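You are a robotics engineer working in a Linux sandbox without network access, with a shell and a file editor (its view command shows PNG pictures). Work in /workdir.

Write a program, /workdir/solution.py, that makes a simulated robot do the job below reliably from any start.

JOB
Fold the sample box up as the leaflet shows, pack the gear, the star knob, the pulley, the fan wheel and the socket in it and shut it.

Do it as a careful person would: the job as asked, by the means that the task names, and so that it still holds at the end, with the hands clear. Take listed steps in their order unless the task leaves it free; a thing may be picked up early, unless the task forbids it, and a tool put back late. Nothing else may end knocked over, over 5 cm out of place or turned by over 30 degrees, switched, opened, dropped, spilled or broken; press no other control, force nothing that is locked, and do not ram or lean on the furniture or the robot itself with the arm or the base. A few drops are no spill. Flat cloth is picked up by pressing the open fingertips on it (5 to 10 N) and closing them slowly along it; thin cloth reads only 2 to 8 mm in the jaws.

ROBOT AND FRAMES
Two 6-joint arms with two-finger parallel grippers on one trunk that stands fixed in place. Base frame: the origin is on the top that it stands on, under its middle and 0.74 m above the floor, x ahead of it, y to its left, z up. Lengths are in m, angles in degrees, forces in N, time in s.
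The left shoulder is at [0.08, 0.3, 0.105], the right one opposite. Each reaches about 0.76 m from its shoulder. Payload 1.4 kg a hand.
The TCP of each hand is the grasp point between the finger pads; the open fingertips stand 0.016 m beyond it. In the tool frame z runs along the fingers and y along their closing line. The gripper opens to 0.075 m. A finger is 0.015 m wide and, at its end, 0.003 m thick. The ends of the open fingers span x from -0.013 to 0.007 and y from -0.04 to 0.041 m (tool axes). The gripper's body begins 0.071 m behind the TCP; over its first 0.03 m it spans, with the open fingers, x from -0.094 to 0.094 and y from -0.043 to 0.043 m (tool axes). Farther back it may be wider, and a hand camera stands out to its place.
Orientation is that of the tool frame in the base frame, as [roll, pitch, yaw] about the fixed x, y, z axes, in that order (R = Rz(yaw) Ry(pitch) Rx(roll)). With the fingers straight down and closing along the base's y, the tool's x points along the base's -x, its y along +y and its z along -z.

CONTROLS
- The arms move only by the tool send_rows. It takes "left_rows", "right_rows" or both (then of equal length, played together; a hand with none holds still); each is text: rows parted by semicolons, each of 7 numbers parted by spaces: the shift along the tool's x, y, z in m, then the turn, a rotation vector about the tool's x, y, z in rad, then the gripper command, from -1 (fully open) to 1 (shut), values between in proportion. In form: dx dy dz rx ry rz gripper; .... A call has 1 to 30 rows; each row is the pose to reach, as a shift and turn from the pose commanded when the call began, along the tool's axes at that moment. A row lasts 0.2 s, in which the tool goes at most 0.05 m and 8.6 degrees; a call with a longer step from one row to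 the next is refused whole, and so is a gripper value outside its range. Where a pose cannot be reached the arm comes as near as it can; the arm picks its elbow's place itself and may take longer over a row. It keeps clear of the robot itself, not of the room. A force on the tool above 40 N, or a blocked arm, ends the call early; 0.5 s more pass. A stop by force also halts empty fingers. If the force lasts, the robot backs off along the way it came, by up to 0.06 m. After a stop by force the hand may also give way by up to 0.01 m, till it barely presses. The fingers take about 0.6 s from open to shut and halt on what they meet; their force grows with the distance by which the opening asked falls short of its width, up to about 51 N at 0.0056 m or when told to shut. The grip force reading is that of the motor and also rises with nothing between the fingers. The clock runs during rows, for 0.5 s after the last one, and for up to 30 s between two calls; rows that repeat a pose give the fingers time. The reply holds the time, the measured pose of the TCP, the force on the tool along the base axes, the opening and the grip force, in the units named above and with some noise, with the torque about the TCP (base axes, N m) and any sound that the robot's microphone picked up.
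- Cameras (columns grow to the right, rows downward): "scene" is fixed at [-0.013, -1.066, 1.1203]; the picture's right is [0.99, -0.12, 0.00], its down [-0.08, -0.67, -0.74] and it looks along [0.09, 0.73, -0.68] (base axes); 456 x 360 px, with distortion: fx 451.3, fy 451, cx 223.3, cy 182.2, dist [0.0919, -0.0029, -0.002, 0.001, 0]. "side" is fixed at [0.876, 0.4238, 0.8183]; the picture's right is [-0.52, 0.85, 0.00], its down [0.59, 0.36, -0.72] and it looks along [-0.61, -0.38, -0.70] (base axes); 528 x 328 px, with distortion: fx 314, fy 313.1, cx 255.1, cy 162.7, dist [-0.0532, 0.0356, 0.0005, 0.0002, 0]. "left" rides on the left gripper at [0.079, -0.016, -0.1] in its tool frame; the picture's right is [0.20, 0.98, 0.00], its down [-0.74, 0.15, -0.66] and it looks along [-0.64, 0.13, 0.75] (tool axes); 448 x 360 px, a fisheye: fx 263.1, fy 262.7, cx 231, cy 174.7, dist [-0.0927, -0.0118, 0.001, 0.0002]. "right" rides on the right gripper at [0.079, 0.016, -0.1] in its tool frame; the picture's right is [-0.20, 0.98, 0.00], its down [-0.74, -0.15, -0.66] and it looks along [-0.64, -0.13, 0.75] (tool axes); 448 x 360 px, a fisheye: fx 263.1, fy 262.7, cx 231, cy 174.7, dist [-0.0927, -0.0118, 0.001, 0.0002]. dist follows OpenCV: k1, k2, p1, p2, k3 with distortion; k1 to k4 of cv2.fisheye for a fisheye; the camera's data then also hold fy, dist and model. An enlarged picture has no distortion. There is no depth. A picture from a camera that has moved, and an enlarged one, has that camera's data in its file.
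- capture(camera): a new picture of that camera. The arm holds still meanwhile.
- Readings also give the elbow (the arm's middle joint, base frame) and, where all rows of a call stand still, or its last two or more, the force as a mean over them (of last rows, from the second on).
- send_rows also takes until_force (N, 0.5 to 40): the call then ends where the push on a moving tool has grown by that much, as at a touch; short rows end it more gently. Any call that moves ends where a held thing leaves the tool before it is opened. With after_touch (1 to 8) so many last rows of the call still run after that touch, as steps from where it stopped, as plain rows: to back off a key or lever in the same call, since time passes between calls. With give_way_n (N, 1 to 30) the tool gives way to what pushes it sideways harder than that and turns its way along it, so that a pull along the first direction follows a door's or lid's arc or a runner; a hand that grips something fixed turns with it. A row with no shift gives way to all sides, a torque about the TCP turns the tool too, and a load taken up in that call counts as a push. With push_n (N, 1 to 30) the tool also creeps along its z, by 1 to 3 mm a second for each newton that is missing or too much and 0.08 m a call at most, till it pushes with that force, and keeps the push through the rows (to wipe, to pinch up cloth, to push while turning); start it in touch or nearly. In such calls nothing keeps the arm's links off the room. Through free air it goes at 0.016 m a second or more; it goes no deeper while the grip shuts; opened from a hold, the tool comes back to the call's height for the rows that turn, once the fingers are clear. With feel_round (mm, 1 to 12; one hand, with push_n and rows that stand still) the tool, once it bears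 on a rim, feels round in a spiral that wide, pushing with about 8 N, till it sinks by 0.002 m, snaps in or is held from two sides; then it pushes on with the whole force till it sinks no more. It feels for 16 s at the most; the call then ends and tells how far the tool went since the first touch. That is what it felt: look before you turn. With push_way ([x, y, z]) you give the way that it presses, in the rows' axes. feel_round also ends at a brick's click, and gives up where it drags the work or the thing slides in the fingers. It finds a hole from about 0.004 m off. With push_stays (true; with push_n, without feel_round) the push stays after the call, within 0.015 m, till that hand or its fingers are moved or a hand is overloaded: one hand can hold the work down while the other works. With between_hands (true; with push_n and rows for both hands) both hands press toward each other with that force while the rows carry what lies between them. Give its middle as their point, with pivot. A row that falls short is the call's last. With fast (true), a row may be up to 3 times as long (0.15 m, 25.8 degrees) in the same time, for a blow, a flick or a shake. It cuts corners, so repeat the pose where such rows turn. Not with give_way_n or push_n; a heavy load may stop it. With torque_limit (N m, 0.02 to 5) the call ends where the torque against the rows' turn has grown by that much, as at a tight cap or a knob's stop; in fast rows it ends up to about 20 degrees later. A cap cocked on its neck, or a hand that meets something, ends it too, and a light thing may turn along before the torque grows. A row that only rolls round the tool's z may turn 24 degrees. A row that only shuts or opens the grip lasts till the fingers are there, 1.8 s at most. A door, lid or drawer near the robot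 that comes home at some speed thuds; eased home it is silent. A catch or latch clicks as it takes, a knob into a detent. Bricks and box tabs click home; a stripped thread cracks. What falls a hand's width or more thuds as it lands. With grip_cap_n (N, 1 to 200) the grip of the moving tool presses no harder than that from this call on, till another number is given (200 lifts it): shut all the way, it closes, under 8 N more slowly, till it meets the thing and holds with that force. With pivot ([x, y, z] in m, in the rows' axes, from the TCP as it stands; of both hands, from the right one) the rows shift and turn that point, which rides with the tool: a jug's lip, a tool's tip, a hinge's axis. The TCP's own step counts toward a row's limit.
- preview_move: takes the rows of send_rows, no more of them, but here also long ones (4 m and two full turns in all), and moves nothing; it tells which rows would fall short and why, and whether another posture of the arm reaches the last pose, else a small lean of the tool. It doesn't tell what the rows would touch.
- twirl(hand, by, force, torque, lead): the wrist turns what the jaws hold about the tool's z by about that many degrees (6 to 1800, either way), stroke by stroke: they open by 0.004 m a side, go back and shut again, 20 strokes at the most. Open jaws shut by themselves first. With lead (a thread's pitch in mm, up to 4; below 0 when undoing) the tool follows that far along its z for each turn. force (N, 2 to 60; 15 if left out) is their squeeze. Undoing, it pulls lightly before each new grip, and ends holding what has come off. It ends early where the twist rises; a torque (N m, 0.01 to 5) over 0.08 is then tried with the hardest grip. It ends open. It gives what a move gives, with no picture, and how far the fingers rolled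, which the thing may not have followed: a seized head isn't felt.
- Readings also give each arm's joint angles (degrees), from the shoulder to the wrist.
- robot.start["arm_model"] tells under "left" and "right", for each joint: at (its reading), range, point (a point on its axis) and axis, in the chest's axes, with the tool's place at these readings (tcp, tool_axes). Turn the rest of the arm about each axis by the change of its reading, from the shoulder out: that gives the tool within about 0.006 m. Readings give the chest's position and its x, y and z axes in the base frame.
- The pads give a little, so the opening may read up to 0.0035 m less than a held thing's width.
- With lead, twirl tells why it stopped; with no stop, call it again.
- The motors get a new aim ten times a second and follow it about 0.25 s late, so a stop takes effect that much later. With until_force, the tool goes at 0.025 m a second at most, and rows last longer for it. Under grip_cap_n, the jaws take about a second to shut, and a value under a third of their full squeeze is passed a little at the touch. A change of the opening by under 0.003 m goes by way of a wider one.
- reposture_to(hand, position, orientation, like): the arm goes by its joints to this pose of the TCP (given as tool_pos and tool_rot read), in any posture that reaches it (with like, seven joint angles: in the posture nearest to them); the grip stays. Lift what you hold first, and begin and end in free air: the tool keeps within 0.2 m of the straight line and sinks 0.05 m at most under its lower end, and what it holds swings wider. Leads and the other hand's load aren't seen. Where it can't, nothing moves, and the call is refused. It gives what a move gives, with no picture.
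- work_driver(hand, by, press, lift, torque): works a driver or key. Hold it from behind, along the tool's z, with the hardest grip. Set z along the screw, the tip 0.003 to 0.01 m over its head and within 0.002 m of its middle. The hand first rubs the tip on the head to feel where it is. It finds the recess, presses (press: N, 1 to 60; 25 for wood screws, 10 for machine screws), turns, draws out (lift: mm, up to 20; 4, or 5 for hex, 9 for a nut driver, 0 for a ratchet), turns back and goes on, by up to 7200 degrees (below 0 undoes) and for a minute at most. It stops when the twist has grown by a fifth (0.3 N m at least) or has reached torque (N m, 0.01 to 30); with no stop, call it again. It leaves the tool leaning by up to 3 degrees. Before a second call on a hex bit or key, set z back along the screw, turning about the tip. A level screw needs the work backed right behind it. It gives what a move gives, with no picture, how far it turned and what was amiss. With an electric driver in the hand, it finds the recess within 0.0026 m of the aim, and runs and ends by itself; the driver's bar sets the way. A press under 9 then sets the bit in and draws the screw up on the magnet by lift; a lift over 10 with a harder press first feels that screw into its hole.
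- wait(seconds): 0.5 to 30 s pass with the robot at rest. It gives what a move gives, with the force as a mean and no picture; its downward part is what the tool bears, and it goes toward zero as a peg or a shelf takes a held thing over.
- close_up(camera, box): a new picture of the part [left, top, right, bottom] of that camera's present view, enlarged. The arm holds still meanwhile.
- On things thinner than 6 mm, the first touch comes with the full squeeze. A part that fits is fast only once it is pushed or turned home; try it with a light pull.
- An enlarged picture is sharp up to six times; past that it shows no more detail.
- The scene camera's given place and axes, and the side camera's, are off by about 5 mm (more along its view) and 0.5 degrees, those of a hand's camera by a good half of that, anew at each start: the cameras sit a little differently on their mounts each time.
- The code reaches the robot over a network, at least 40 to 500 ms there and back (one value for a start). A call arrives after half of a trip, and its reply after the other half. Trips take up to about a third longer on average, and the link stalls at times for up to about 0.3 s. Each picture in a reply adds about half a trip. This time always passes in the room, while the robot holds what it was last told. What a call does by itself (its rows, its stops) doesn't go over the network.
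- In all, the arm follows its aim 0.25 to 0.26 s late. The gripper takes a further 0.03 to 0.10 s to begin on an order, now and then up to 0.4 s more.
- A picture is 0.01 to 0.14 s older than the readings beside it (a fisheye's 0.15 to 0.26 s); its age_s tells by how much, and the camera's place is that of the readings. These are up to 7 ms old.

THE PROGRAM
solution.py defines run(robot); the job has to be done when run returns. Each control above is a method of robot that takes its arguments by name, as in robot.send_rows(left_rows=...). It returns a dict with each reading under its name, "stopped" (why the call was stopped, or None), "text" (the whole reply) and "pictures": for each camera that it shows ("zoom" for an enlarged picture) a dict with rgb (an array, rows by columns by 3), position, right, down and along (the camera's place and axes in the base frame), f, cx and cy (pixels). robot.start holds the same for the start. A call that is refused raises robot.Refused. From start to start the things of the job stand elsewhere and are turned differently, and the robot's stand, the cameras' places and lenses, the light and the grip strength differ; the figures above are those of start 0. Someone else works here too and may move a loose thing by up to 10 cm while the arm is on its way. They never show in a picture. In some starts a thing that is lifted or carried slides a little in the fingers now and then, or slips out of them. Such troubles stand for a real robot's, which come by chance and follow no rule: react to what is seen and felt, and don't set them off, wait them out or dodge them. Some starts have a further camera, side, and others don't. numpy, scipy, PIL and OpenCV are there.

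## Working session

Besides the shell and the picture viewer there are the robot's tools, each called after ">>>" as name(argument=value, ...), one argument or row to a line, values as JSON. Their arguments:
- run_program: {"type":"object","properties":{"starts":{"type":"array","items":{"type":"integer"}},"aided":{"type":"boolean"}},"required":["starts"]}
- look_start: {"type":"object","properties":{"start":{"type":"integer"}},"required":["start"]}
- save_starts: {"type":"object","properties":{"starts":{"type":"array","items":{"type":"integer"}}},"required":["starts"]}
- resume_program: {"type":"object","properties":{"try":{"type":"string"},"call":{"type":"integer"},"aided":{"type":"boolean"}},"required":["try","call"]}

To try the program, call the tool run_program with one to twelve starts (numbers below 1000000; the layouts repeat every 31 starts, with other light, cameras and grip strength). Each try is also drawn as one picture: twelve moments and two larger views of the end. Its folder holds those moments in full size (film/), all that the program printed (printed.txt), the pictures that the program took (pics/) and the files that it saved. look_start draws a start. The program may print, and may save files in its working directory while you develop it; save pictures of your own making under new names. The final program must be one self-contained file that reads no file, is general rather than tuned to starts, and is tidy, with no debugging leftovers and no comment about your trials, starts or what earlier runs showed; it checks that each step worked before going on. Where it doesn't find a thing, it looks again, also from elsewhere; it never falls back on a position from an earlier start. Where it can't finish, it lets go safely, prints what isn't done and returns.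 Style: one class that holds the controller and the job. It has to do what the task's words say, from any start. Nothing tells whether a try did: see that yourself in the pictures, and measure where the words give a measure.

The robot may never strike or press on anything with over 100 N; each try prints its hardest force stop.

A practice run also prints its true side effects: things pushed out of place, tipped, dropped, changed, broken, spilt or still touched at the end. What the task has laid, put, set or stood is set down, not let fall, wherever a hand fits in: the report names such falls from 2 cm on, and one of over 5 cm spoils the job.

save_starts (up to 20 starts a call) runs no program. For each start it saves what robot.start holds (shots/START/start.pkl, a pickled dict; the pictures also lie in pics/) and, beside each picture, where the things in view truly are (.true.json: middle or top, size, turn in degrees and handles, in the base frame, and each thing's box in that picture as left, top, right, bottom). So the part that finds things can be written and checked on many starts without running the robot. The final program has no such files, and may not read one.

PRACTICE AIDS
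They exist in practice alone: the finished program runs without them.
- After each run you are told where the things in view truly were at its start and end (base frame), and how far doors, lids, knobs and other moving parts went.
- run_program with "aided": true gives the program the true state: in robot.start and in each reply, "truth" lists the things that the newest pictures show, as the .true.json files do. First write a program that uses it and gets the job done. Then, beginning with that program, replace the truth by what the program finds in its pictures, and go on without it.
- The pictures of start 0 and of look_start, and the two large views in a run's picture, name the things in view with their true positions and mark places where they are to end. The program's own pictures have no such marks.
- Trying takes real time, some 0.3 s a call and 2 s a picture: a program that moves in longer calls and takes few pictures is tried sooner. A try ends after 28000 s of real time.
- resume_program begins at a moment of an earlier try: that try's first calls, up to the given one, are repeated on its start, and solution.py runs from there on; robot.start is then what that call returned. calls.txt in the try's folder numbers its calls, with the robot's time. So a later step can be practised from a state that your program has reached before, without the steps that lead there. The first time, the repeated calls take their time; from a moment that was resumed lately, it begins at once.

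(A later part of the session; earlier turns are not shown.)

```bash
cd /workdir; cat src/c_ctl.py
```

```text
# ---------------------------------------------------------------- the controller and the job

Way = namedtuple('Way', 'pose width force', defaults=(0.0, np.zeros(3)))
Option = namedtuple('Option', 'cost hand ways choice')
Rated = namedtuple('Rated', 'merit option bulk')
Plan = namedtuple('Plan', 'merit work hold result mishaps', defaults=((),))
Route = namedtuple('Route', 'freedom stops')
Task = namedtuple('Task', 'what step done')

HOVER = 70.0
CARRY_GRIP = 22
PARKING = {'left': 15, 'right': -55}
WORK_MIDDLE = np.array([300.0, -10, 0])
DETOURS = np.random.default_rng(0).normal(0, 0.35, (240, 6))


def moved(way, d):
    return way._replace(pose=shifted(way.pose, d))


def astride(rear_tip, lean, width, force, side, slant, along):
    """A way with the jaws closing in the box's long section, given by the fingertip nearer to the lid."""
    fingers, slant = leaning(90, lean), slant * np.interp(abs(lean), [0, 40], [0.5, 1])
    middle = rear_tip - leaning(90, lean + 90) * width / 2 - fingers * 6 * abs(sin(slant)) + X * along
    return Way(tool(middle, fingers * cos(slant) + X * sin(slant), side * X), width, force)


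def around(point, turn, lean, height, width):
    """A way with the jaws around a part that lies at a point, or this high above that."""
    return Way(tool(point + (2.5 + 6 * sin(lean) + height) * Z, leaning(turn + 180, lean), heading(turn)), width)


class BoxPacker:
    def __init__(self, robot):
        self.robot = robot
        self.reading = robot.start
        self.arms = dict(NOMINAL)
        self.first_postures = {hand: self.joints(hand) for hand in HANDS}
        self.commanded = {hand: self.read_pose(hand) for hand in HANDS}
        self.aim = {hand: Way(self.read_pose(hand), self.width(hand)) for hand in HANDS}
        self.holder = None
        self.box = np.eye(4)
        self.folds = dict(FLAT)
        self.outward, self.edge = X, np.inf
        self.board = None
        self.parts = {}
        self.load = None
        self.fallen = set()
        self.clicks = 0
        self.locked = set()
        self.whim = 0.0
        self.dice = np.random.default_rng(0)
        self.lenses = robot.start['pictures']
        self.greys = {camera: grey_of(picture['rgb']) for camera, picture in self.lenses.items()}
        self.fixed = [camera for camera in self.lenses if camera not in HANDS]
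        self.mounts = {camera: camera_pose(picture) for camera, picture in self.lenses.items()}
        self.mounts.update({hand: inv(self.read_pose(hand)) @ self.mounts[hand] for hand in HANDS})

    # ------------------------------------------------------------ readings

    def read_pose(self, hand):
        roll, pitch, yaw = np.radians(self.reading[f'{hand}_tool_rot'])
        R = spin(2, yaw) @ spin(1, pitch) @ spin(0, roll)
        return pose(R, np.multiply(self.reading[f'{hand}_tool_pos'], 1000)) @ inv(TIP_TO_TCP)

    def joints(self, hand):
        return inverse(NOMINAL[hand], self.read_pose(hand))

    def bulk(self, hand):
        return bulk(self.arms[hand], self.joints(hand))

    def finger_balls(self, hand):
        """Balls (x, y, z, radius) that cover a hand's fingers."""
        T, centres = forward(self.arms[hand], self.joints(hand)), FINGER_BALLS[:, :3] + self.width(hand) / 2 * Y
        return np.vstack([np.c_[apply(T, centres * (1, side, 1)), FINGER_BALLS[:, 3]] for side in (1, -1)])

    def tip(self, hand):
        """Where the fingertips truly are, in the box frame."""
        return inv(self.box) @ forward(self.arms[hand], self.joints(hand))

    def width(self, hand):
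        return self.reading[f'{hand}_width'] * 1000

    def call(self, control, **arguments):
        try:
            reply = getattr(self.robot, control)(**arguments)
        except self.robot.Refused as refusal:
            raise Trouble(f'{control} was refused: {refusal}') from None
        if 'left_tool_pos' in reply:
            self.reading = reply
        self.clicks += str(reply.get('heard')).count('click')
        return reply

    # ------------------------------------------------------------ moving

    def send(self, hand, rows, **options):
        """Plays rows of (joint angles, width). A stop leaves both hands commanded to where they stand."""
        while rows:
            start = inverse(NOMINAL[hand], self.commanded[hand])
            length, angle = apart(self.commanded[hand] @ TIP_TO_TCP, forward(NOMINAL[hand], rows[0][0]) @ TIP_TO_TCP)
            if length > 48 or angle > 8.3:
                rows = [(q, rows[0][1]) for q in np.linspace(start, rows[0][0], int(max(length / 20, angle / 4)) + 2)[1:-1]] + rows
            origin, text = inv(self.commanded[hand] @ TIP_TO_TCP), []
            for q, width in rows[:30]:
                goal = forward(NOMINAL[hand], q)
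                step = origin @ goal @ TIP_TO_TCP
                numbers = [*step[:3, 3] / 1000, *to_rotvec(step[:3, :3]), np.clip(1 - 2 * width / OPEN, -1, 1)]
                text.append(' '.join(f'{n:.6f}' for n in numbers))
            reply = self.call('send_rows', **{f'{hand}_rows': ';'.join(text)}, **options)
            stop, short = reply['stopped'] or '', any(key.startswith(f'{hand} hand out of reach') for key in reply)
            self.commanded[hand] = self.read_pose(hand) if stop or short else goal
            if stop:
                self.commanded[OTHER[hand]] = self.read_pose(OTHER[hand])
                if self.aim[OTHER[hand]].force.any():
                    self.follow(OTHER[hand], [self.aimed(OTHER[hand])])
            if 'left the tool' in stop and not self.load and not short:
                rows = rows[int((re.findall(r'row (\d+)', stop) or [30])[0]) - 1:]
            elif stop or short:
                self.aim[hand] = Way(forward(self.arms[hand], self.joints(hand)), width)
                if 'until_force' in options:
                    return
                raise Trouble(f'the {hand} arm was stopped: {stop or "out of reach"}')
            else:
                rows = rows[30:]

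    def follow(self, hand, ways, speed=20, turn=6.5, dwell=1, **options):
        """Takes the fingertips straight from way to way (box frame), aiming past by what the joints give."""
        rows, last = [], self.aim[hand]
        for way in ways:
            way = Way(self.box @ way.pose, way.width, self.box[:3, :3] @ way.force)
            length, angle = apart(last.pose @ TIP_TO_TCP, way.pose @ TIP_TO_TCP)
            count = int(max(length / speed, angle / turn, np.linalg.norm(way.force - last.force) / 3)) + 1
            for t in np.arange(1, count + 1) / count:
                q = inverse(self.arms[hand], blend(last.pose, way.pose, t))
                q = q + give(self.arms[hand], q, last.force + t * (way.force - last.force))
                if joint_room(q) < -0.02:
                    raise Trouble(f'the {hand} arm cannot reach')
                rows.append((q, last.width + t * (way.width - last.width)))
            last = way
        self.aim[hand] = last
        self.send(hand, rows + rows[-1:] * dwell, **options)

    def aimed(self, hand):
        """The way that a hand was last sent to, in the box frame."""
        aim = self.aim[hand]
        return Way(inv(self.box) @ aim.pose, aim.width, aim.force @ self.box[:3, :3])

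    def trim(self, hand, most=4.0):
        """Pushes harder or less hard, by a few newtons at most, till the fingertips are where they were sent."""
        way = self.aimed(hand)
        push, q = unit(way.force), self.joints(hand)
        gives = (inv(self.box) @ forward(self.arms[hand], q + give(self.arms[hand], q, self.box[:3, :3] @ push)) - self.tip(hand))[:3, 3] @ push
        extra = 0.0
        for _ in range(3):
            lag = (way.pose - self.tip(hand))[:3, 3] @ push
            if abs(lag) < 1.2 or abs(extra) >= most:
                break
            extra = np.clip(extra + lag / gives, -most, most)
            self.follow(hand, [way._replace(force=way.force + extra * push)])
        return 1 + extra / np.linalg.norm(way.force)

    def grip(self, hand, width, force=200, dwell=3):
        self.aim[hand] = self.aim[hand]._replace(width=width)
        self.follow(hand, [self.aimed(hand)], dwell=dwell, grip_cap_n=force)

    def obstacles(self, without=(), folds=None, move=np.eye(4)):
        """Points on the card that stands off the table, on the parts and on the robot's post, in the base frame."""
        poses = panel_poses({**self.folds, **(folds or {})})
        points = np.vstack([apply(self.box @ move @ poses[name], DOTS[name]) for name in PANELS if name not in without])
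        tops = [part.place + 18 * heading(a) + PART_HEIGHT * Z for name, part in self.parts.items()
                if name not in without and name != self.load for a in range(0, 360, 45)]
        return np.vstack([points[points[:, 2] > 6], *tops, POST])

    def comfort(self, hand, q, width, points, margins=(8, 15)):
        """For each posture in q (n, 6): 1 if it has room all round, below 0 if it is impossible."""
        balls = ball_centres(self.arms[hand], q)
        low = balls[..., 2] - RADII
        hands, width = forward(self.arms[hand], q), np.broadcast_to(width, len(q))
        post = np.c_[np.hypot(balls[..., 0], balls[..., 1]) - RADII - np.where(low < 145, 55, 30),
                     np.hypot(hands[:, 0, 3], hands[:, 1, 3]) - width / 2 - 65]
        table = np.maximum(low, balls @ self.outward - RADII - self.edge)[:, BALLS[:, 0] > 0]
        score = np.min([(joint_room(q) - 0.03) / 0.15, post.min(1) / 25, table.min(1) / 15,
                        (own_gap(balls) - 28) / 25], 0)
        open_ones = np.flatnonzero(score > 0)
        for some in np.array_split(open_ones, len(open_ones) // 100 + 1) if len(open_ones) else ():
            fingers = hand_gap(hands[some], width[some], points) - CARD / 2
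            arm = (cdist(balls[some].reshape(-1, 3), points).min(1).reshape(len(some), -1) - RADII).min(1)
            score[some] = np.min([score[some], fingers / margins[0], arm / margins[1]], 0)
        return np.minimum(score, 1)

    def freedom(self, hand, q, width, points):
        """How freely an arm swings through the postures q: 1 if it keeps well clear, or as clear as its ends allow."""
        arm, others = self.arms[hand], self.bulk(OTHER[hand])
        tips, mine = forward(arm, q)[:, :3, 3], bulk(arm, q)
        scores = [self.comfort(hand, q, width, points, (24, 26)), (tips[:, 2] - 12 - width / 5) / 30, (bulk_gap(mine, others) - 10) / 35,
                  ((cdist(tips, others[0]) - RADII).min(1) - width / 2 - 10) / 35]
        if self.load:
            scores.append((cdist(tips + 12 * Z, points).min(1) - 24) / 20)
        score, gone = np.min(scores, 0), np.r_[0, np.cumsum(strides(mine[:, 0]) + 1e-6)]
        ramps = gone[-1] * np.array([0, 0.3, 0.7, 1]).clip((0, 0, 1 - 80 / gone[-1], 1), (0, 80 / gone[-1], 1, 1))
        wanted, least = (np.interp(gone, ramps, [min(score[0], k), k, k, min(score[-1], k)]) for k in (1, 0))
        return ((score - least + 0.03) / (wanted - least + 0.03)).min()

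    def leg(self, hand, start, goal, width):
        """The route between two postures, straight or over one more posture. A long detour has to be worth it."""
        points, best = np.vstack([self.obstacles(), self.finger_balls(OTHER[hand])[:, :3]]), Route(0, None)
        detours = sorted(product((0, -20, 20), (0, -12, -25, -40), (0, -15, -30, 15), (0, -25), (0,), (0,)), key=np.linalg.norm)
        vias = [(start + goal) / 2 + np.radians(detour) for detour in detours]
        vias += [start + t * (goal - start) + detour for t, detour in zip(np.arange(len(DETOURS)) % 9 / 8, DETOURS)]
        for rank, via in enumerate(vias):
            if best.freedom > 0.75 - rank / 600:
                break
            q = np.vstack([np.linspace(start, via, 7), np.linspace(via, goal, 7)[1:]])
            if self.freedom(hand, q, width, points) > best.freedom:
                counts = strides(ball_centres(self.arms[hand], q)) // 14 + 1
                q = np.vstack([np.linspace(a, b, int(count), endpoint=False) for a, b, count in zip(q, q[1:], counts)] + [goal])
                best = max(best, Route(self.freedom(hand, q, width, points), (start, via, goal)), key=lambda route: route.freedom)
        return best

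    def route(self, hand, goal, width):
        """Like leg, from where the arm is and if need be by way of its parking place."""
        start, hub = inverse(self.arms[hand], np.array([self.aim[hand].pose, shifted(self.parking(hand), 50 * Z)]))
        width = max(width, self.width(hand))
        best = self.leg(hand, start, goal, width)
        if best.freedom < 0.3:
            first, second = self.leg(hand, start, hub, width), self.leg(hand, hub, goal, width)
            if min(first.freedom, second.freedom) > best.freedom:
                best = Route(min(first.freedom, second.freedom), first.stops + second.stops[1:])
        return best

    def travel(self, hand, goal, width):
        """Swings the arm by its joints to a fingertip pose (base frame), clear of everything known."""
        distance, angle = apart(self.commanded[hand], self.read_pose(hand))
        if distance > 9 or angle > 2.5:
            self.note(f'RESYNC {distance} {angle}')
            self.commanded[hand] = self.read_pose(hand)
            self.aim[hand] = self.aim[hand]._replace(pose=self.box @ self.tip(hand))
        stops = self.route(hand, inverse(self.arms[hand], goal), width).stops
        if stops is None:
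            raise Trouble(f'no free way for the {hand} arm')
        rows = []
        for a, b in zip(stops, stops[1:]):
            path = forward(self.arms[hand], np.linspace(a, b, 13)) @ TIP_TO_TCP
            steps = np.array([apart(A, B) for A, B in zip(path, path[1:])])
            rows += [(q, width) for q in np.linspace(a, b, int(12 * (steps / (44, 7.8)).max()) + 2)[1:]]
        self.aim[hand] = Way(goal, width)
        self.send(hand, rows + rows[-1:], grip_cap_n=CARRY_GRIP if self.load else 200)

    def parking(self, hand):
        return tool(FOOT[hand] + 280 * heading(PARKING[hand]) + 140 * Z, leaning(PARKING[hand], 20), -heading(PARKING[hand]))

    def park(self, hand):
        if hand == self.holder:
            self.let_go()
        if apart(self.aim[hand].pose, self.parking(hand))[0] > 5:
            self.travel(hand, self.parking(hand), 0)

    # ------------------------------------------------------------ choosing hands and postures

    def rate(self, options, scenes):
        """The possible options, best first. scenes gives the obstacles for each way; the last one serves for the rest."""
        rated = []
        for hand in HANDS:
            own = [option for option in options if option.hand == hand]
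            if not own:
                continue
            q = inverse(self.arms[hand], self.box @ np.array([[way.pose for way in option.ways] for option in own]))
            score = np.where(joint_room(q).min(1) > 0, 1.0, -1.0)
            for k in range(q.shape[1]):
                left = np.flatnonzero(score > 0)
                widths = [own[i].ways[k].width for i in left]
                score[left] = np.minimum(score[left], self.comfort(hand, q[left, k], widths, scenes[min(k, len(scenes) - 1)]))
            merit = score - [option.cost for option in own] + self.whim * self.dice.uniform(-1, 1, len(own))
            rated += [Rated(merit[i], own[i], bulk(self.arms[hand], q[i])) for i in np.flatnonzero(score > 0)]
        return sorted(rated, key=lambda r: -r.merit)

    def paired(self, work, partners, result):
        """The plan with the best pair of a rated way to work and a rated posture of the other arm."""
        best, best_merit = None, -np.inf
        for worker in work[:60]:
            free = [p for p in partners if p.option.hand != worker.option.hand][:150]
            if not free or worker.merit + free[0].merit <= best_merit:
                continue
            gaps = bulk_gap(np.array([p.bulk for p in free]), worker.bulk).min(1)
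            for partner, gap in zip(free, gaps):
                merit = worker.merit + partner.merit - max(0, 35 - gap) / 20
                if gap > 10 and merit > best_merit:
                    best, best_merit = Plan(min(worker.merit, partner.merit + 0.2), worker.option, partner.option, result), merit
        if best is None:
            raise Trouble('no posture was found for the arms')
        return best

    def clear_away(self, hand, option):
        """Parks a hand if it is near where the other one is going to be."""
        arm = self.arms[option.hand]
        postures = inverse(arm, self.box @ np.array([way.pose for way in option.ways]))
        if bulk_gap(bulk(arm, postures), self.bulk(hand)).min() < 45:
            self.park(hand)

    def approach(self, hand, way):
        """Travels to a way (box frame); the other arm makes room unless it holds the box."""
        goal = self.box @ way.pose
        if self.holder != OTHER[hand] and self.route(hand, inverse(self.arms[hand], goal), way.width).freedom < 0.3:
            self.park(OTHER[hand])
        self.travel(hand, goal, way.width)

    def alone(self, options, scenes, result):
        """The plan with the best of the options for one hand, while the other one is parked."""
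        parked = [Rated(1, Option(0, hand, [], None), bulk(arm, inverse(arm, self.parking(hand)[None]))) for hand, arm in self.arms.items()]
        return self.paired(self.rate(options, scenes), parked, result)._replace(hold=None)

    def with_holder(self, options, scenes, result, spots, stages, leans=(15, 30), towards=(180, 135, 225, 90, 270)):
        """Like alone, but the other hand presses on one of the spots, clear of the folds in stages."""
        holds = []
        for (rank, spot), hand in product(enumerate(spots), HANDS):
            home = bearing(apply(inv(self.box), FOOT[hand])[:2] - spot)
            slants = [(0, 0)] + list(product(towards, leans))
            for (toward, lean), roll in product(slants, (0, 50, -50, 95, -95)):
                down = tool((*spot, CARD), leaning(home + toward, lean), heading(home + roll))
                ways = [Way(shifted(down, HOVER * Z)), Way(down, 0, -18 * Z)]
                holds.append(Option(rank / 30 + lean / 150 + abs(roll) / 2000, hand, ways, (toward, lean, roll)))
        if self.holder and np.hypot(*(self.tip(self.holder)[:2, 3] - spots).T).min() < 25:
            holds.append(Option(-0.3, self.holder, [self.aimed(self.holder)] * 2, 'stay'))
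        points = np.vstack([self.obstacles(folds=folds) for folds in [{}] + stages])
        return self.paired(self.rate(options, scenes), self.rate(holds, [self.obstacles(), points]), result)

    def arrive(self, hand, way, planned):
        """Brings a hand to a way and checks that the box is still about where it was when that was planned."""
        self.approach(hand, way)
        self.look()
        if np.abs(apply(inv(planned) @ self.box, PANELS['floor'].outline) - PANELS['floor'].outline).max() > 14:
            raise Trouble('the box has been moved')

    def take_up(self, plan):
        """Sets the holding hand down and brings the working hand to its first way."""
        work, hold, planned = plan.work, plan.hold, self.box
        if hold is None:
            self.let_go()
            self.clear_away(OTHER[work.hand], work)
        elif hold.choice != 'stay':
            self.let_go()
            self.clear_away(work.hand, hold)
            self.arrive(hold.hand, hold.ways[0], planned)
            down = hold.ways[1]
            self.holder = hold.hand
            self.follow(hold.hand, [Way(shifted(down.pose, height * Z)) for height in (6, 5, 0)] + [down])
        self.arrive(work.hand, work.ways[0], planned)

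    def let_go(self):
        """Lifts the hand that holds the box down."""
        if self.holder:
            hand, self.holder = self.holder, None
            down = self.aimed(hand).pose
            self.follow(hand, [Way(down), Way(shifted(down, HOVER * Z))], dwell=0)

    def lift_out(self, hand):
        """Takes a hand out of the work, from wherever it is."""
        if hand == self.holder:
            self.let_go()
        here, width = self.tip(hand), min(OPEN, self.width(hand) + 10) * (self.width(hand) > 1)
        if here[2, 3] > 60 and hand_gap((self.box @ here)[None], width, self.obstacles())[0] > 10:
            return
        for back in (35, 15, 0):
            out = here @ pose(p=-back * Z)
            up = shifted(out, max(10, HOVER - out[2, 3]) * Z)
            if joint_room(inverse(self.arms[hand], self.box @ np.array([out, up]))).min() > 0:
                self.aim[hand] = self.aim[hand]._replace(width=width)
                self.follow(hand, [Way(T, width) for T in (here, here, out, up)], speed=12)
                return

    def with_both(self, action):
        """Does something with each hand, the holding one last. One that is hindered tries again after the other."""
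        waiting = sorted(HANDS, key=lambda hand: hand == self.holder)
        for _ in range(4):
            if waiting:
                hand = waiting.pop(0)
                try:
                    action(hand)
                except Trouble:
                    waiting.append(hand)

    def back_off(self):
        self.with_both(self.lift_out)
```

```bash
cd /workdir; cat src/g_job.py src/d_look.py
```

```text
    # ------------------------------------------------------------ the job

    def inside(self, box, x=0, y=0):
        """How far a point of the box is from the table's edge; below 0 it overhangs."""
        return self.edge - self.outward @ apply(box, (x, y, 0))

    def overhanging(self, y, places):
        """Those places along the box's front at which a finger has room under the card, from y outward."""
        return [x for x in places if max(self.inside(self.box, x + side, y) for side in (-8, 8)) < 9]

    def edge_stations(self, depth):
        """Poses in which the box overhangs from a depth before its middle on: first square to the table's edge, then askew."""
        along, stations = cross(Z, self.outward), []
        for skew, x in ((0, 0), (-55, 0), (55, 0), (-45, 0), (45, 0), (-60, 45), (60, 45), (-75, 45), (75, 45)):
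            middle = self.outward * (self.edge - depth * cos(skew) - (x - 8) * abs(sin(skew))) + along * (along @ WORK_MIDDLE)
            stations += [flat_pose(*(middle + along * shift)[:2], bearing(along) + skew) for shift in sorted(range(-150, 151, 30), key=abs)]
        return stations

    def table_stations(self, yaws):
        """Poses with the tray on the table."""
        shifts = sorted(product(range(-60, 61, 30), range(-90, 31, 30)), key=np.linalg.norm)
        stations = [flat_pose(*(WORK_MIDDLE[:2] + (10, -15) + shift), yaw) for shift, yaw in product(shifts, yaws)]
        return [box for box in stations if self.inside(box) > 68]

    def board_gap(self, goal):
        """How near the card comes to the board on its way to a pose."""
        poses = panel_poses({**self.folds, 'floor': 0.0})
        dots = np.vstack([apply(poses[name], DOTS[name][::3]) for name in PANELS])
        points = np.vstack([apply(blend(self.box, goal, t), dots[dots[:, 2] < 35]) for t in (0.25, 0.5, 0.75, 1)])[:, :2]
        outward = unit(self.board + np.roll(self.board, 1, 0) - 2 * self.board.mean(0))
        return (points @ outward.T - (self.board * outward).sum(1)).max(1).min()

    def rehearse(self, station, tasks):
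        """How many of the tasks could be done at a station, and the least merit of the plans for that."""
        trial, merits, count = copy(self), [1.0], 0
        trial.folds, trial.holder = dict(self.folds), None
        try:
            if station is not self.box:
                merits.append(self.board_gap(station) / 15)
                if min(merits) > 0:
                    merits.append(next(trial.slide(station)).merit + 0.2)
                trial.box, trial.folds['floor'], trial.parts = station, 0.0, self.parts_with_box_at(station)
            for task in tasks:
                while min(merits) > 0 and not task.done(trial):
                    plan = next(task.step(trial))
                    merits.append(plan.merit + 0.3)
                    if plan.result.items() <= trial.folds.items():
                        break
                    trial.folds.update(plan.result)
                count += min(merits) > 0
        except Trouble:
            pass
        return count, min(merit for merit in merits if merit > 0)

    def parts_with_box_at(self, box):
        return {name: part._replace(place=apply(box @ inv(self.box), part.place)) if self.packed(name) else part
                for name, part in self.parts.items()}

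    def best_station(self, stations, tasks):
        best, best_score = None, (0, np.inf)
        for rank, station in enumerate(stations):
            if best_score > (len(tasks), max(0.4, 0.6 - rank / 25)):
                break
            score = self.rehearse(station, tasks)
            self.note(f'station {station[:2, 3]} {bearing(station[:, 0]):.0f} does {score[0]} merit {score[1]:.2f}')
            if score > best_score:
                best, best_score = station, score
        if best is None:
            raise Trouble('no place was found to work at')
        return best

    def perform(self, step):
        """Does one step and looks at what came of it, also when it is cut short."""
        plan = next(step)
        before, most = {name: self.folds[name] for name in plan.result}, max(plan.result.values(), default=0)
        others = [{**before, **mishap} for mishap in plan.mishaps] or [
            {name: angle * part / most for name, angle in plan.result.items()} for part in np.arange(0, most + 13, 3)]
        try:
            self.take_up(plan)
            next(step, None)
        except Trouble:
            self.back_off()
            self.review([before] + others)
            raise
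        self.folds.update(plan.result)
        self.review([] if self.locked >= set(plan.result) else [plan.result, before] + others)

    def work_through(self, tasks, stations=lambda: [], suits=lambda: True):
        """Does tasks in turn, each till it is seen to be done, first moving the box to where they can be done."""
        settled = False
        for k, task in enumerate(tasks):
            for attempt in range(8):
                if task.done(self):
                    break
                self.whim = 0.1 * attempt
                try:
                    if stations() and not (settled and suits() and self.rehearse(self.box, [task]) > (1, 0.3)):
                        station = self.best_station(([self.box] if suits() else []) + stations(), tasks[k:])
                        if station is not self.box:
                            self.perform(self.slide(station))
                        settled = True
                    if suits():
                        self.perform(task.step(self))
                except Trouble as trouble:
                    print(f'Trying again to {task.what}: {trouble}.')
                    settled = False
                    self.back_off()
                    self.with_both(self.park)
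            if not task.done(self):
                raise Trouble(f'could not {task.what}')
            self.mark(task.what)

    def stages(self):
        """The job in the leaflet's order: tasks, the stations to do them at, and whether the box's pose suits them."""
        def lift(name):
            return Task(f'lift the {name}', lambda job: job.prise(name), lambda job: job.folds[name] >= LIFTED)

        def fold(name, top, seconds, least):
            return Task(f'fold the {name}', lambda job: job.stand_up(name, top, seconds), lambda job: job.folds[name] >= least)

        def ear(name, top, least):
            return Task(f'fold the {name}', lambda job: job.fold_ear(name, top), lambda job: job.folds[name] >= least)

        def pack(name):
            return Task(f'pack the {name}', lambda job: job.pack(name), lambda job: job.packed(name) and name not in job.fallen)

        def at_edge(depth, leeway):
            ends = [self.inside(self.box, x, -depth) for x in (-45, 45)]
            return min(ends) < leeway and max(ends) > -leeway and self.outward @ self.box[:3, 1] < 0

        def on_table():
            return self.folds['floor'] < 5 and self.inside(self.box) > 55

        near, far = sorted(('left side', 'right side'), key=lambda name: np.linalg.norm(apply(self.box, PANELS[name].hinge)))
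        wings = ('left lid wing', 'right lid wing')
        front = [ear('right front ear', 135, 64), ear('left front ear', 135, 64),
                 Task('crease the inner wall', BoxPacker.crease_front, lambda job: job.folds['wall top'] > 35),
                 Task('raise the front wall', BoxPacker.raise_front, lambda job: job.folds['front wall'] > 32),
                 Task('roll the inner wall home', BoxPacker.roll_front, lambda job: 'inner wall' in job.locked)]
        back = Task('fold the back wall', BoxPacker.fold_back, lambda job: job.folds['back wall'] > 25)
        shut = Task('shut the lid', BoxPacker.shut_lid, lambda job: job.folds['back wall'] + job.folds['lid'] > 172 and job.folds['lid flap'] > 75)
        return [([fold(far, 147, 12, 78)],),
                ([fold(near, 147, 12, 78)], lambda: self.edge_stations(101)),
                (front, lambda: self.edge_stations(101), lambda: at_edge(101, 7)),
                ([ear('left back ear', 145, 72), ear('right back ear', 145, 72), back] + [lift(name) for name in (*wings, 'lid flap')]
                 + [fold(name, 162, 3, 84) for name in wings] + [fold('lid flap', 102, 1, 42)],
                 lambda: self.edge_stations(12), lambda: self.folds['floor'] > 25 or at_edge(15, 20)),
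                ([pack(name) for name in SPOTS], lambda: self.table_stations((0, 40, 80, 180, 140)), on_table),
                ([shut], lambda: self.table_stations((0, -15, 15, 180)), on_table)]

    def do_job(self):
        try:
            self.survey()
            for stage in self.stages():
                self.work_through(*stage)
        except Trouble as trouble:
            print(f'Not finished: {trouble}.')
        self.back_off()
        self.with_both(self.park)


def run(robot):
    BoxPacker(robot).do_job()

    # ------------------------------------------------------------ looking

    def camera(self, name):
        return self.eye(name, self.joints(name) if name in HANDS else None, self.arms, self.mounts)

    @staticmethod
    def eye(camera, q, arms, mounts):
        return mounts[camera] if q is None else forward(arms[camera], q) @ mounts[camera]

    def view_of(self, camera, picture):
        balls = [FIXED_BALLS]
        for hand in HANDS:
            arm = np.c_[self.bulk(hand)[0], RADII + 3]
            balls += [arm if hand != camera else arm[(BALLS[:, 0] < 3) | (BALLS[:, 3] > -90)], self.finger_balls(hand)]
        return make_view(picture, self.camera(camera), self.greys[camera], np.vstack(balls))

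    def shoot(self, camera, points=None):
        """A new view. That of a fixed camera is enlarged around the points, if there are any."""
        if camera in HANDS or points is None:
            return self.view_of(camera, self.call('capture', camera=camera)['pictures'][camera])
        lens = self.lenses[camera]
        size = np.array(lens['rgb'].shape[1::-1])
        uv = pixels(View(lens, self.mounts[camera], *[None] * 4), points)
        half = size / 2 * np.clip(((np.ptp(uv, axis=0) + 14) / size).max(), 1 / 6, 1)
        middle = np.clip((uv.min(0) + uv.max(0)) / 2, half, size - half)
        frame = [int(round(n)) for n in (*middle - half, *middle + half)]
        return self.view_of(camera, self.call('close_up', camera=camera, box=frame)['pictures']['zoom'])

    def corners(self):
        return np.vstack([apply(T, p.outline) for T, p in zip(placed(self.box, self.folds), PANELS.values())])

    def box_views(self, zoom=True):
        """Views of the box from the fixed cameras and from the hands that face it. An arm that presses is bent."""
        corners = self.corners()
        facing = [hand for hand in HANDS if not self.aim[hand].force.any()
                  and (unit(apply(inv(self.camera(hand)), corners))[:, 2] > 0.75).mean() > 0.12]
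        return [self.shoot(camera, corners if zoom else None) for camera in self.fixed + facing]

    def slack(self):
        """How far each fold may differ from what is believed."""
        slack = {name: 0.1 if abs(angle) < 3 or name in self.locked else 3 for name, angle in self.folds.items()}
        if self.folds['floor'] > 3:
            slack['back wall'] = 0.1
        return slack

    def best_fit(self, views, guesses):
        fits = [fit_box(views, guess, self.folds, self.slack(), (16, 10, 6, 4, 3)) for guess in guesses]
        return max(fits, key=lambda fit: fit[2])

    def persist(self, search):
        """Tries a search a few times; it is told whether to look from other places as well."""
        for attempt in range(4):
            try:
                return search(attempt > 0)
            except Trouble as trouble:
                if attempt == 3:
                    raise
                print(f'Looking again: {trouble}.')
                self.whim += 0.15
                self.back_off()
                self.with_both(self.park)

    def survey(self):
        """Finds the flat blank and calibrates on it, then finds the table's edge, the board and the parts."""
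        views = self.persist(self.find_box)
        self.outward, self.edge = find_table_edge(views, self.box)
        close = self.persist(lambda widely: self.locate_board(self.look_around() if widely else views))
        middle = np.r_[self.board.mean(0), BOARD_HEIGHT]
        self.parts = {name: find_part(name, close, middle, 150, partial(self.may_lie, name))[0] for name in SPOTS}

    def look_around(self):
        return [self.look_at(WORK_MIDDLE + y * Y, 400) for y in (-150, 100, 350)] + [self.shoot(camera) for camera in self.fixed]

    def find_box(self, widely):
        """Finds the flat blank and calibrates on it. Gives the views that served for that."""
        self.with_both(self.park)
        self.box = find_blank(self.look_around() if widely else [self.shoot(camera) for camera in self.fixed])
        self.with_both(self.park)
        shots = self.photograph_blank()
        self.calibrate(shots)
        return [view._replace(pose=self.eye(camera, q, self.arms, self.mounts)) for camera, q, view in shots]

    def locate_board(self, views):
        """Finds the board in the views and then in closer ones, which it gives."""
        corners = np.c_[find_board(views), np.full(4, BOARD_HEIGHT)]
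        close = [self.look_at(corners.mean(0))] + [self.shoot(camera, corners) for camera in self.fixed]
        self.board = find_board(close)
        return close

    def viewpoint(self, hand, target, lean, slant, roll, distance):
        """The hand's pose that shows a point past the fingers."""
        out = unit((target - FOOT[hand]) * (1, 1, 0))
        R = tool((0, 0, 0), out * lean + cross(Z, out) * slant * SIGN[hand] - Z, -out)[:3, :3] @ spin(2, np.radians(roll * SIGN[hand]))
        return pose(R, target - R @ (np.array([79, 0, -116]) + unit((-0.36, 0, 0.93)) * distance))

    def look_at(self, target, distance=320):
        """A view of a point of the base frame from the hand that gets there best."""
        options = [Option(abs(lean) / 3 + abs(roll) / 300 + nearer / 400 + np.linalg.norm(target - FOOT[hand]) / 1000, hand,
                          [Way(inv(self.box) @ self.viewpoint(hand, target, lean, 0, roll, distance - nearer), OPEN)], None)
                   for hand, lean, roll, nearer in product(HANDS, (-0.2, 0, 0.25, 0.5, 0.8), (0, 45, -45, 90, -90), (0, 60))]
        option = self.alone(options, [self.obstacles()], {}).work
        self.let_go()
        self.clear_away(OTHER[option.hand], option)
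        self.approach(option.hand, option.ways[0])
        return self.shoot(option.hand)

    def photograph_blank(self):
        """Shots (camera, its arm's joint angles, view) of the flat blank from postures that differ widely."""
        shots = []
        for hand in HANDS:
            goals = [self.viewpoint(hand, apply(self.box, (0, y, 0)), *posture) for y, *posture in product(
                (-40, 40), (0, 0.3, 0.6, 0.9), (-0.6, -0.3, 0, 0.3, 0.6), range(-100, 101, 40), (230, 270, 320))]
            q = inverse(self.arms[hand], np.array(goals))
            q = q[(self.comfort(hand, q, OPEN, self.obstacles()) > 0.5) & (np.array(goals)[:, 2, 3] > 55)]
            heights = forward(self.arms[hand], q)[:, 2, 3]
            chosen = [self.joints(hand)]
            for _ in range(8 if len(q) else 0):
                chosen.append(q[(cdist(q, chosen).min(1) - heights / 200).argmax()])
            for posture in sorted(chosen[1:], key=lambda q: q[5]):
                if self.route(hand, posture, OPEN).freedom > 0.3:
                    with suppress(Trouble):
                        self.travel(hand, forward(self.arms[hand], posture), OPEN)
                        shots.append((hand, self.joints(hand), self.shoot(hand)))
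            self.park(hand)
        margin = np.vstack([self.corners() + 40 * heading(a) for a in (0, 90, 180, 270)])
        return shots + [(camera, None, self.shoot(camera, points)) for camera in self.fixed for points in (margin, None)]

    def sightings(self, shots):
        """Where the shots show the blank and the fingers: (camera, joint angles, thing, its pose in the camera, weights)."""
        def weights(information, *least):
            spread = inv(information + np.diag(np.repeat([1e-3, 10], 3))) + np.diag(np.repeat(least, 3) ** 2)
            return np.linalg.cholesky(inv(spread)).T

        sightings = []
        for camera, q, view in shots:
            guesses = likely_poses([view], self.folds, self.box[:3, 3], 64, bearing(self.box[:, 0]) + np.arange(-9, 10, 3))
            fits = [fit_outline(view, blank_edges, guess, (16, 12, 9, 6, 4, 3, 3)) for guess in guesses[:2] + [self.box]]
            blank, information, count = max(fits, key=lambda fit: fit[2])
            if count > 35:
                sightings.append((camera, q, 'blank', inv(view.pose) @ blank, weights(information / 4, 0.6, 0.003 if camera in HANDS else 0.015)))
        for hand in HANDS:
            views = [view for camera, _, view in shots if camera == hand]
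            if views:
                light = np.max([cv2.GaussianBlur(np.float32(view.picture['rgb']).mean(-1), (0, 0), 0.6) for view in views], 0)
                view = views[0]._replace(pose=self.mounts[hand], card=-light / np.median(light))
                fingers, information, count = fit_outline(view, finger_edges, np.eye(4), (7, 5, 3, 2, 2))
                if count > 28:
                    sightings.append((hand, np.zeros(6), 'fingers', inv(view.pose) @ fingers, weights(information * 2, 0.3, 0.002)))
        return sightings

    def calibrate(self, shots):
        """Fits the arms, the cameras' mounts and the blank's pose to the shots.

        An arm's joints have offsets, and its foot is shifted and tilted; the errors about cancel at its first posture.
        """
        sightings, cameras = self.sightings(shots), list(self.mounts)
        doubt = np.concatenate([[0.005, 0.012, 0.01, 0.06, 0.04, 0.06, 15, 8, 8, 0.006, 0.005, 0.002] * 2, [20, 20, 3]]
                               + [np.array([5, 5, 9, 0.009, 0.009, 0.009]) * (0.4 if camera in HANDS else 1) for camera in cameras])

        def unpack(x):
            arms = {hand: Arm(SIGN[hand], NOMINAL[hand].foot @ nudge(v[6:] + FOOT_TILT), v[:6])
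                    for hand, v in zip(HANDS, x[:24].reshape(2, 12))}
            mounts = {camera: self.mounts[camera] @ nudge(v) for camera, v in zip(cameras, x[27:].reshape(-1, 6))}
            return arms, self.box @ flat_pose(*x[24:27]), mounts

        def misses(scaled):
            arms, box, mounts = unpack(scaled * doubt)
            rows = [scaled] + [((forward(arms[hand], q) - forward(NOMINAL[hand], q)) @ TIP_TO_TCP)[:3, 3] / 2
                               for hand, q in self.first_postures.items()]
            for camera, q, thing, sighted, weights in sightings:
                miss = inv(self.eye(camera, q, arms, mounts) @ sighted) @ box if thing == 'blank' else inv(mounts[camera] @ sighted)
                rows.append(weights @ np.r_[miss[:3, 3], to_rotvec(miss[:3, :3])])
            return np.concatenate(rows)

        fit = least_squares(misses, np.zeros(len(doubt)), loss='soft_l1', f_scale=3, max_nfev=12)
        fit = least_squares(misses, fit.x, loss='cauchy', f_scale=2.5, max_nfev=12)
        misfits = np.linalg.norm(fit.fun[len(doubt) + 6:].reshape(-1, 6), axis=1)
        agreeing = [sighting[0] for sighting, misfit in zip(sightings, misfits) if misfit < 7]
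        self.note(f'calibration {len(shots)} {misfits} prior {np.linalg.norm(fit.x):.1f} {np.abs(fit.x).max():.1f}')
        fixed = [camera for camera in self.fixed if camera in agreeing]
        if not fixed or min(map(agreeing.count, HANDS)) < 4 or len(agreeing) < 0.7 * len(sightings) or np.abs(fit.x).max() > 7:
            raise Trouble('the pictures of the flat box do not agree')
        self.fixed, (self.arms, self.box, self.mounts) = fixed, unpack(fit.x * doubt)
        for hand in HANDS:
            self.aim[hand] = self.aim[hand]._replace(pose=forward(self.arms[hand], inverse(NOMINAL[hand], self.commanded[hand])))

    def understand(self, views, outcomes):
        """Fits the box to the views and tells how well. Its folds are one of the outcomes, most likely the first."""
        unsure, expected = outcomes[0] if outcomes else {}, self.folds
        movers = [name for name, swings in zip(NAMES, SWINGS[:, np.isin(NAMES, list(unsure))]) if swings.any()]

        def likelihood(outcome):
            surprise = max(abs(outcome[name] - angle) for name, angle in unsure.items())
            return evidence(views, box, {**folds, **outcome}, movers) - min(6, surprise / 3)

        for _ in range(3):
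            box, folds, _ = fit_box(views, self.box, self.folds, {**self.slack(), **dict.fromkeys(unsure, 0.1)})
            self.folds = {**expected, **max(outcomes, key=likelihood)} if unsure else expected
            before = self.box
            self.box, self.folds, share = fit_box(views, box, self.folds, self.slack(), (4, 3, 3))
            if apart(before, self.box)[0] < 5:
                break
        return share

    def look(self, outcomes=()):
        """Updates the box's pose and folds from new pictures. If it is not where it was, it is searched for."""
        box, folds = self.box, self.folds
        if self.understand(self.box_views(), outcomes) > 0.5:
            return
        near, self.box, self.folds = self.box, box, folds
        views, yaws = self.box_views(zoom=False), bearing(box[:, 0]) + np.arange(-60, 61, 4)
        self.box = self.best_fit(views, likely_poses(views, folds, box[:3, 3], 140, yaws))[0]
        if self.understand(self.box_views(), outcomes) < (0.3 if apart(near, self.box)[0] < 4 else 0.5):
            self.box, self.folds = box, folds
            raise Trouble('the box is not seen as it should be')

    def review(self, outcomes=()):
        """Like look, but if the box is not made out, the arms make room and a hand looks at it too."""
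        def search(widely):
            if widely:
                self.look_at(self.box[:3, 3], 380)
            self.look(outcomes)

        self.persist(search)
```

```bash
cd /workdir; grep "Trying again\|Looking again" runs/059_*/dev.txt | cut -c1-200; echo; sed -n '/MARK.*pack the socket/,$p' runs/059_start2/dev.txt | cut -c1-260 | head -60
```

```text
runs/059_start12/dev.txt:Trying again to pack the socket: injected.
runs/059_start13/dev.txt:Trying again to fold the left front ear: the right arm was stopped: out of reach.
runs/059_start18/dev.txt:Trying again to fold the right front ear: no posture was found for the arms.
runs/059_start18/dev.txt:Trying again to pack the gear: injected.
runs/059_start2/dev.txt:Trying again to pack the star knob: the star knob has been moved.
runs/059_start2/dev.txt:Trying again to pack the star knob: the star knob has been moved.
runs/059_start2/dev.txt:Trying again to pack the star knob: the star knob has been moved.
runs/059_start2/dev.txt:Trying again to pack the star knob: the star knob is not in the hand.
runs/059_start2/dev.txt:Trying again to pack the star knob: the star knob has been moved.
runs/059_start2/dev.txt:Trying again to pack the star knob: the star knob has been moved.
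runs/059_start2/dev.txt:Trying again to pack the pulley: injected.
runs/059_start2/dev.txt:Trying again to shut the lid: the flap has not gone in.
runs/059_start2/dev.txt:Trying again to shut the lid: the flap has not gone in.
runs/059_start2/dev.txt:Trying again to shut the lid: the flap has not gone in.
runs/059_start2/dev.txt:Trying again to shut the lid: the flap has not gone in.
runs/059_start21/dev.txt:Trying again to pack the socket: the box has been moved.
runs/059_start23/dev.txt:Trying again to shut the lid: the flap has not gone in.
runs/059_start23/dev.txt:Trying again to shut the lid: the lid has not come over.
runs/059_start23/dev.txt:Trying again to shut the lid: the lid has not come over.
runs/059_start23/dev.txt:Trying again to shut the lid: the lid has not come over.
runs/059_start23/dev.txt:Trying again to shut the lid: the lid has not come over.
runs/059_start23/dev.txt:Trying again to shut the lid: the right arm cannot reach.
runs/059_start23/dev.txt:Trying again to shut the lid: no place was found to work at.
runs/059_start23/dev.txt:Trying again to shut the lid: no place was found to work at.
runs/059_start26/dev.txt:Trying again to pack the gear: injected.
runs/059_start28/dev.txt:Trying again to shut the lid: the right arm was stopped: stopped in row 2 (right hand): the force on the tool passed its limit at 42 N (the readings are from after the stop); 
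runs/059_start28/dev.txt:Trying again to shut the lid: the lid has not come over.
runs/059_start28/dev.txt:Trying again to shut the lid: the flap has not gone in.
runs/059_start28/dev.txt:Trying again to shut the lid: the flap has not gone in.
runs/059_start28/dev.txt:Trying again to shut the lid: the right arm was stopped: stopped in row 3 (right hand): the force on the tool passed its limit at 46 N (the readings are from after the stop); 
runs/059_start29/dev.txt:Trying again to fold the right front ear: no posture was found for the arms.
runs/059_start29/dev.txt:Trying again to fold the right front ear: no posture was found for the arms.
runs/059_start29/dev.txt:Trying again to fold the right front ear: no posture was found for the arms.
runs/059_start29/dev.txt:Trying again to fold the right front ear: no posture was found for the arms.
runs/059_start5/dev.txt:Trying again to pack the star knob: injected.
runs/059_start7/dev.txt:Trying again to lift the left lid wing: the left arm was stopped: stopped in row 4 (left hand): the force on the tool passed its limit at 40 N (the readings are from after the 

== MARK 714 pack the socket t=1150 cpu=55
714 station [312 -27] 40 does 0 merit 1.00 
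714 station [310 -25] 0 does 1 merit 0.61 
  plan  m0.41: r ('front wall', -30, 1, 0) 
719 look  | err box [2.3 -1.0] -0.3  share 0.88 cpu 0.1
722 pinch r at [30 -76 23] lag [-0.4 1.8 1.3] F [-4.3 0.0 -0.4] w 8.9 
728 look moved [-3.3 -0.1] 1  | err box [1.5 -0.2] -0.5  share 0.88 cpu 0.1
  plan bw l lf m0.90: l (-1, 15, 0) | r (-1, 0, 0) [0.0 -72]
732 look  | err box [1.6 1.2] -0.4  share 0.86 cpu 0.1
737 look  | err box [1.9 2.0] -0.2  share 0.86 cpu 0.1
  holder r z 46.0 lean 45 F [-0.6 -0.6 11.9]
739 rise l at [0.6 94 166] lag [-0.6 2.4 -1.8] F [2.7 1.3 -1.8] w 0.2 moved [-1.8 -2.1] 0 l=4
746 relax l at [0.1 59 51] lag [-0.1 3.2 -2.2] F [-0.5 -0.8 1.9] w 45.9 moved [-2.4 -6.9] 0 bw=90 lbe=90 l=58
750 look moved [-2.4 -6.9] 0 rbe=90 | err box [1.9 -0.0] -0.2 lbe-3 rbe-6 share 0.89 cpu 2.1
752 touch r at [-0.3 -55 112] lag [0.3 1.5 0.3] F [0.3 -0.4 1.5] w 30.3 
754 tuck -3.1 r at [-0.7 -53 107] lag [0.7 0.6 1.8] F [1.2 -1.6 1.1] w 30.3 lf=80
756 tuck -2.2 r at [-1.1 -46 96] lag [1.1 -2.3 0.1] F [1.1 -1.2 1.7] w 30.3 bw=87 l=65 lf=98
758 tuck -1.1 r at [-1.1 -43 87] lag [1.1 -3.4 -1.8] F [-0.1 -2.2 1.3] w 30.1 bw=84 l=72 lf=105
760 tuck 0.9 r at [-1.3 -41 81] lag [1.3 -4.3 -2.4] F [3.7 0.2 2.2] w 30.2 moved [-1.9 5.4] 0 l=74 lf=102
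762 tuck 1.0 r at [-0.7 -43 72] lag [0.7 -4.4 -3.1] F [0.3 -1.3 2.0] w 30.2 moved [-1.9 6.4] 0 l=78
764 tuck 1.3 r at [-0.7 -46 61] lag [0.7 -3.4 -2.0] F [0.7 -0.2 1.5] w 30.1 moved [-1.9 6.7] 0 bw=86 l=83 lf=97
766 free r at [-0.6 -119 118] lag [0.6 1.4 1.3] F [0.5 1.0 -1.7] w 0.0 moved [-1.6 5.3] 0 l=74 lf=75
769 look moved [-1.6 5.3] 0  | err box [1.5 -0.1] -0.3 rbe-7 lf+4 share 0.90 cpu 1.6
771 touch r at [-0.5 -58 86] lag [0.5 0.2 -0.1] F [2.5 -0.3 1.7] w 29.9 
773 tuck 1.4 r at [-0.1 -58 83] lag [0.1 0.0 0.2] F [0.3 -0.6 1.0] w 30.2 
775 tuck 1.4 r at [-0.6 -49 82] lag [0.6 -0.8 2.0] F [-1.1 -2.7 -0.7] w 30.2 lf=92
777 tuck 1.4 r at [-0.9 -44 82] lag [0.9 -1.1 3.4] F [2.0 -0.8 0.4] w 30.2 lf=106
779 tuck 1.3 r at [-0.5 -43 76] lag [0.5 -2.4 1.6] F [-3.6 -2.4 0.4] w 30.3 l=76
781 tuck 1.7 r at [-0.6 -43 70] lag [0.6 -3.9 -1.7] F [0.1 -0.4 1.9] w 30.3 moved [-1.7 2.8] 0 l=78
783 tuck 2.3 r at [-0.7 -45 60] lag [0.7 -3.9 -1.6] F [0.1 -1.0 2.4] w 30.3 moved [-1.7 3.1] 0 l=82
785 free r at [-0.4 -119 119] lag [0.4 1.1 0.4] F [-1.5 0.1 0.3] w 0.0 moved [-1.9 2.6] 0 l=75 lf=75
788 look moved [-1.9 2.6] 0  | err box [1.9 0.1] -0.1 rbe-7 share 0.91 cpu 0.8
793 look moved [-2.4 -4.6] 1 bw=66 lbe=88 l=55 rbe=87 | err box [1.7 0.7] -0.1 rbe-7 share 0.82 cpu 1.7
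Trying again to shut the lid: the flap has not gone in.
796 station [307 -26] 1 does 1 merit 1.00 
  plan bw l lf m0.98: l (-1, 0, 0) | r (-1, 0, 0) [0.0 -72]
806 look moved [-1.7 -1.9] 0 l=47 | err box [1.2 0.8] -0.2 l+6 rbe-6 share 0.44 cpu 0.6
817 look bw=51 | err box [1.5 1.3] -0.4 bw+15 l+6 rbe-6 share 0.38 cpu 0.6
  holder r z 46.1 lean 45 F [2.0 -0.6 12.2]
819 rise l at [0.6 75 44] lag [-0.6 4.9 -4.9] F [0.0 7.0 2.2] w 0.0 bw=90 lbe=90 rbe=90
825 relax l at [0.9 59 47] lag [-0.9 1.6 0.5] F [-1.7 1.1 1.3] w 45.6 moved [-2.0 -5.2] 1 bw=85 l=71
829 look moved [-1.7 -5.2] 1  | err box [1.2 0.3] -0.1 rbe-7 share 0.86 cpu 1.2
831 touch r at [-1.1 -57 93] lag [1.1 1.1 0.7] F [0.4 -1.0 0.6] w 30.0 
833 tuck -1.6 r at [-1.3 -58 90] lag [1.3 -0.4 0.9] F [0.2 0.3 0.8] w 30.0 
835 tuck -1.1 r at [-1.9 -50 86] lag [1.9 -1.2 1.5] F [0.4 -0.5 1.4] w 30.0 l=73 lf=91
837 tuck -0.5 r at [-1.9 -43 84] lag [1.9 -2.9 0.5] F [-1.1 -2.4 1.4] w 29.9 lf=105
839 tuck -0.5 r at [-1.9 -43 78] lag [1.9 -3.5 -0.5] F [-1.8 -0.3 1.7] w 30.1 moved [-1.8 2.7] 0 l=75
841 tuck 0.3 r at [-2.1 -44 70] lag [2.1 -4.0 -1.5] F [-0.5 -0.7 1.8] w 30.1 moved [-2.1 3.4] -0 l=79
843 tuck 0.9 r at [-2.4 -46 59] lag [2.4 -3.6 -1.0] F [0.2 -0.6 2.8] w 30.2 moved [-2.1 4.0] -0 l=83 lf=103
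845 free r at [-1.4 -120 118] lag [1.4 2.0 1.9] F [-2.6 1.0 -2.8] w 0.0 moved [-2.0 2.9] -0 l=75 lf=75
848 look moved [-2.0 2.9] -0  | err box [1.8 -0.1] 0.0 rbe-6 lf+3 share 0.91 cpu 0.9
850 touch r at [-1.5 -58 85] lag [1.5 0.3 -0.9] F [-0.2 -0.9 1.2] w 29.9 
852 tuck 0.9 r at [-1.4 -59 82] lag [1.4 -0.3 -0.5] F [0.1 -0.0 1.3] w 29.9 
854 tuck 0.9 r at [-2.8 -51 82] lag [2.8 -0.1 1.7] F [-1.4 -1.0 -0.4] w 29.9 lf=89
856 tuck 0.9 r at [-2.3 -45 84] lag [2.3 -0.5 0.7] F [-5.5 -1.4 -2.1] w 30.0 lf=101
858 tuck 0.3 r at [-1.7 -44 79] lag [1.7 -2.0 -1.0] F [-0.1 -0.9 1.9] w 30.0 
860 tuck 1.1 r at [-2.2 -45 69] lag [2.2 -2.7 -0.4] F [0.6 -0.8 2.4] w 30.0 moved [-1.5 2.9] -0 l=79 lf=104
862 tuck 1.4 r at [-1.4 -47 60] lag [1.4 -3.0 -1.3] F [0.1 -0.4 2.5] w 30.0 moved [-1.5 2.9] -0 l=83
864 free r at [-0.4 -118 118] lag [0.4 0.4 1.8] F [-2.1 0.1 -1.1] w 0.0 moved [-1.5 2.2] -0 l=75 lf=75
867 look moved [-1.5 2.2] -0  | err box [1.9 0.0] 0.2 rbe-6 share 0.92 cpu 0.9
```

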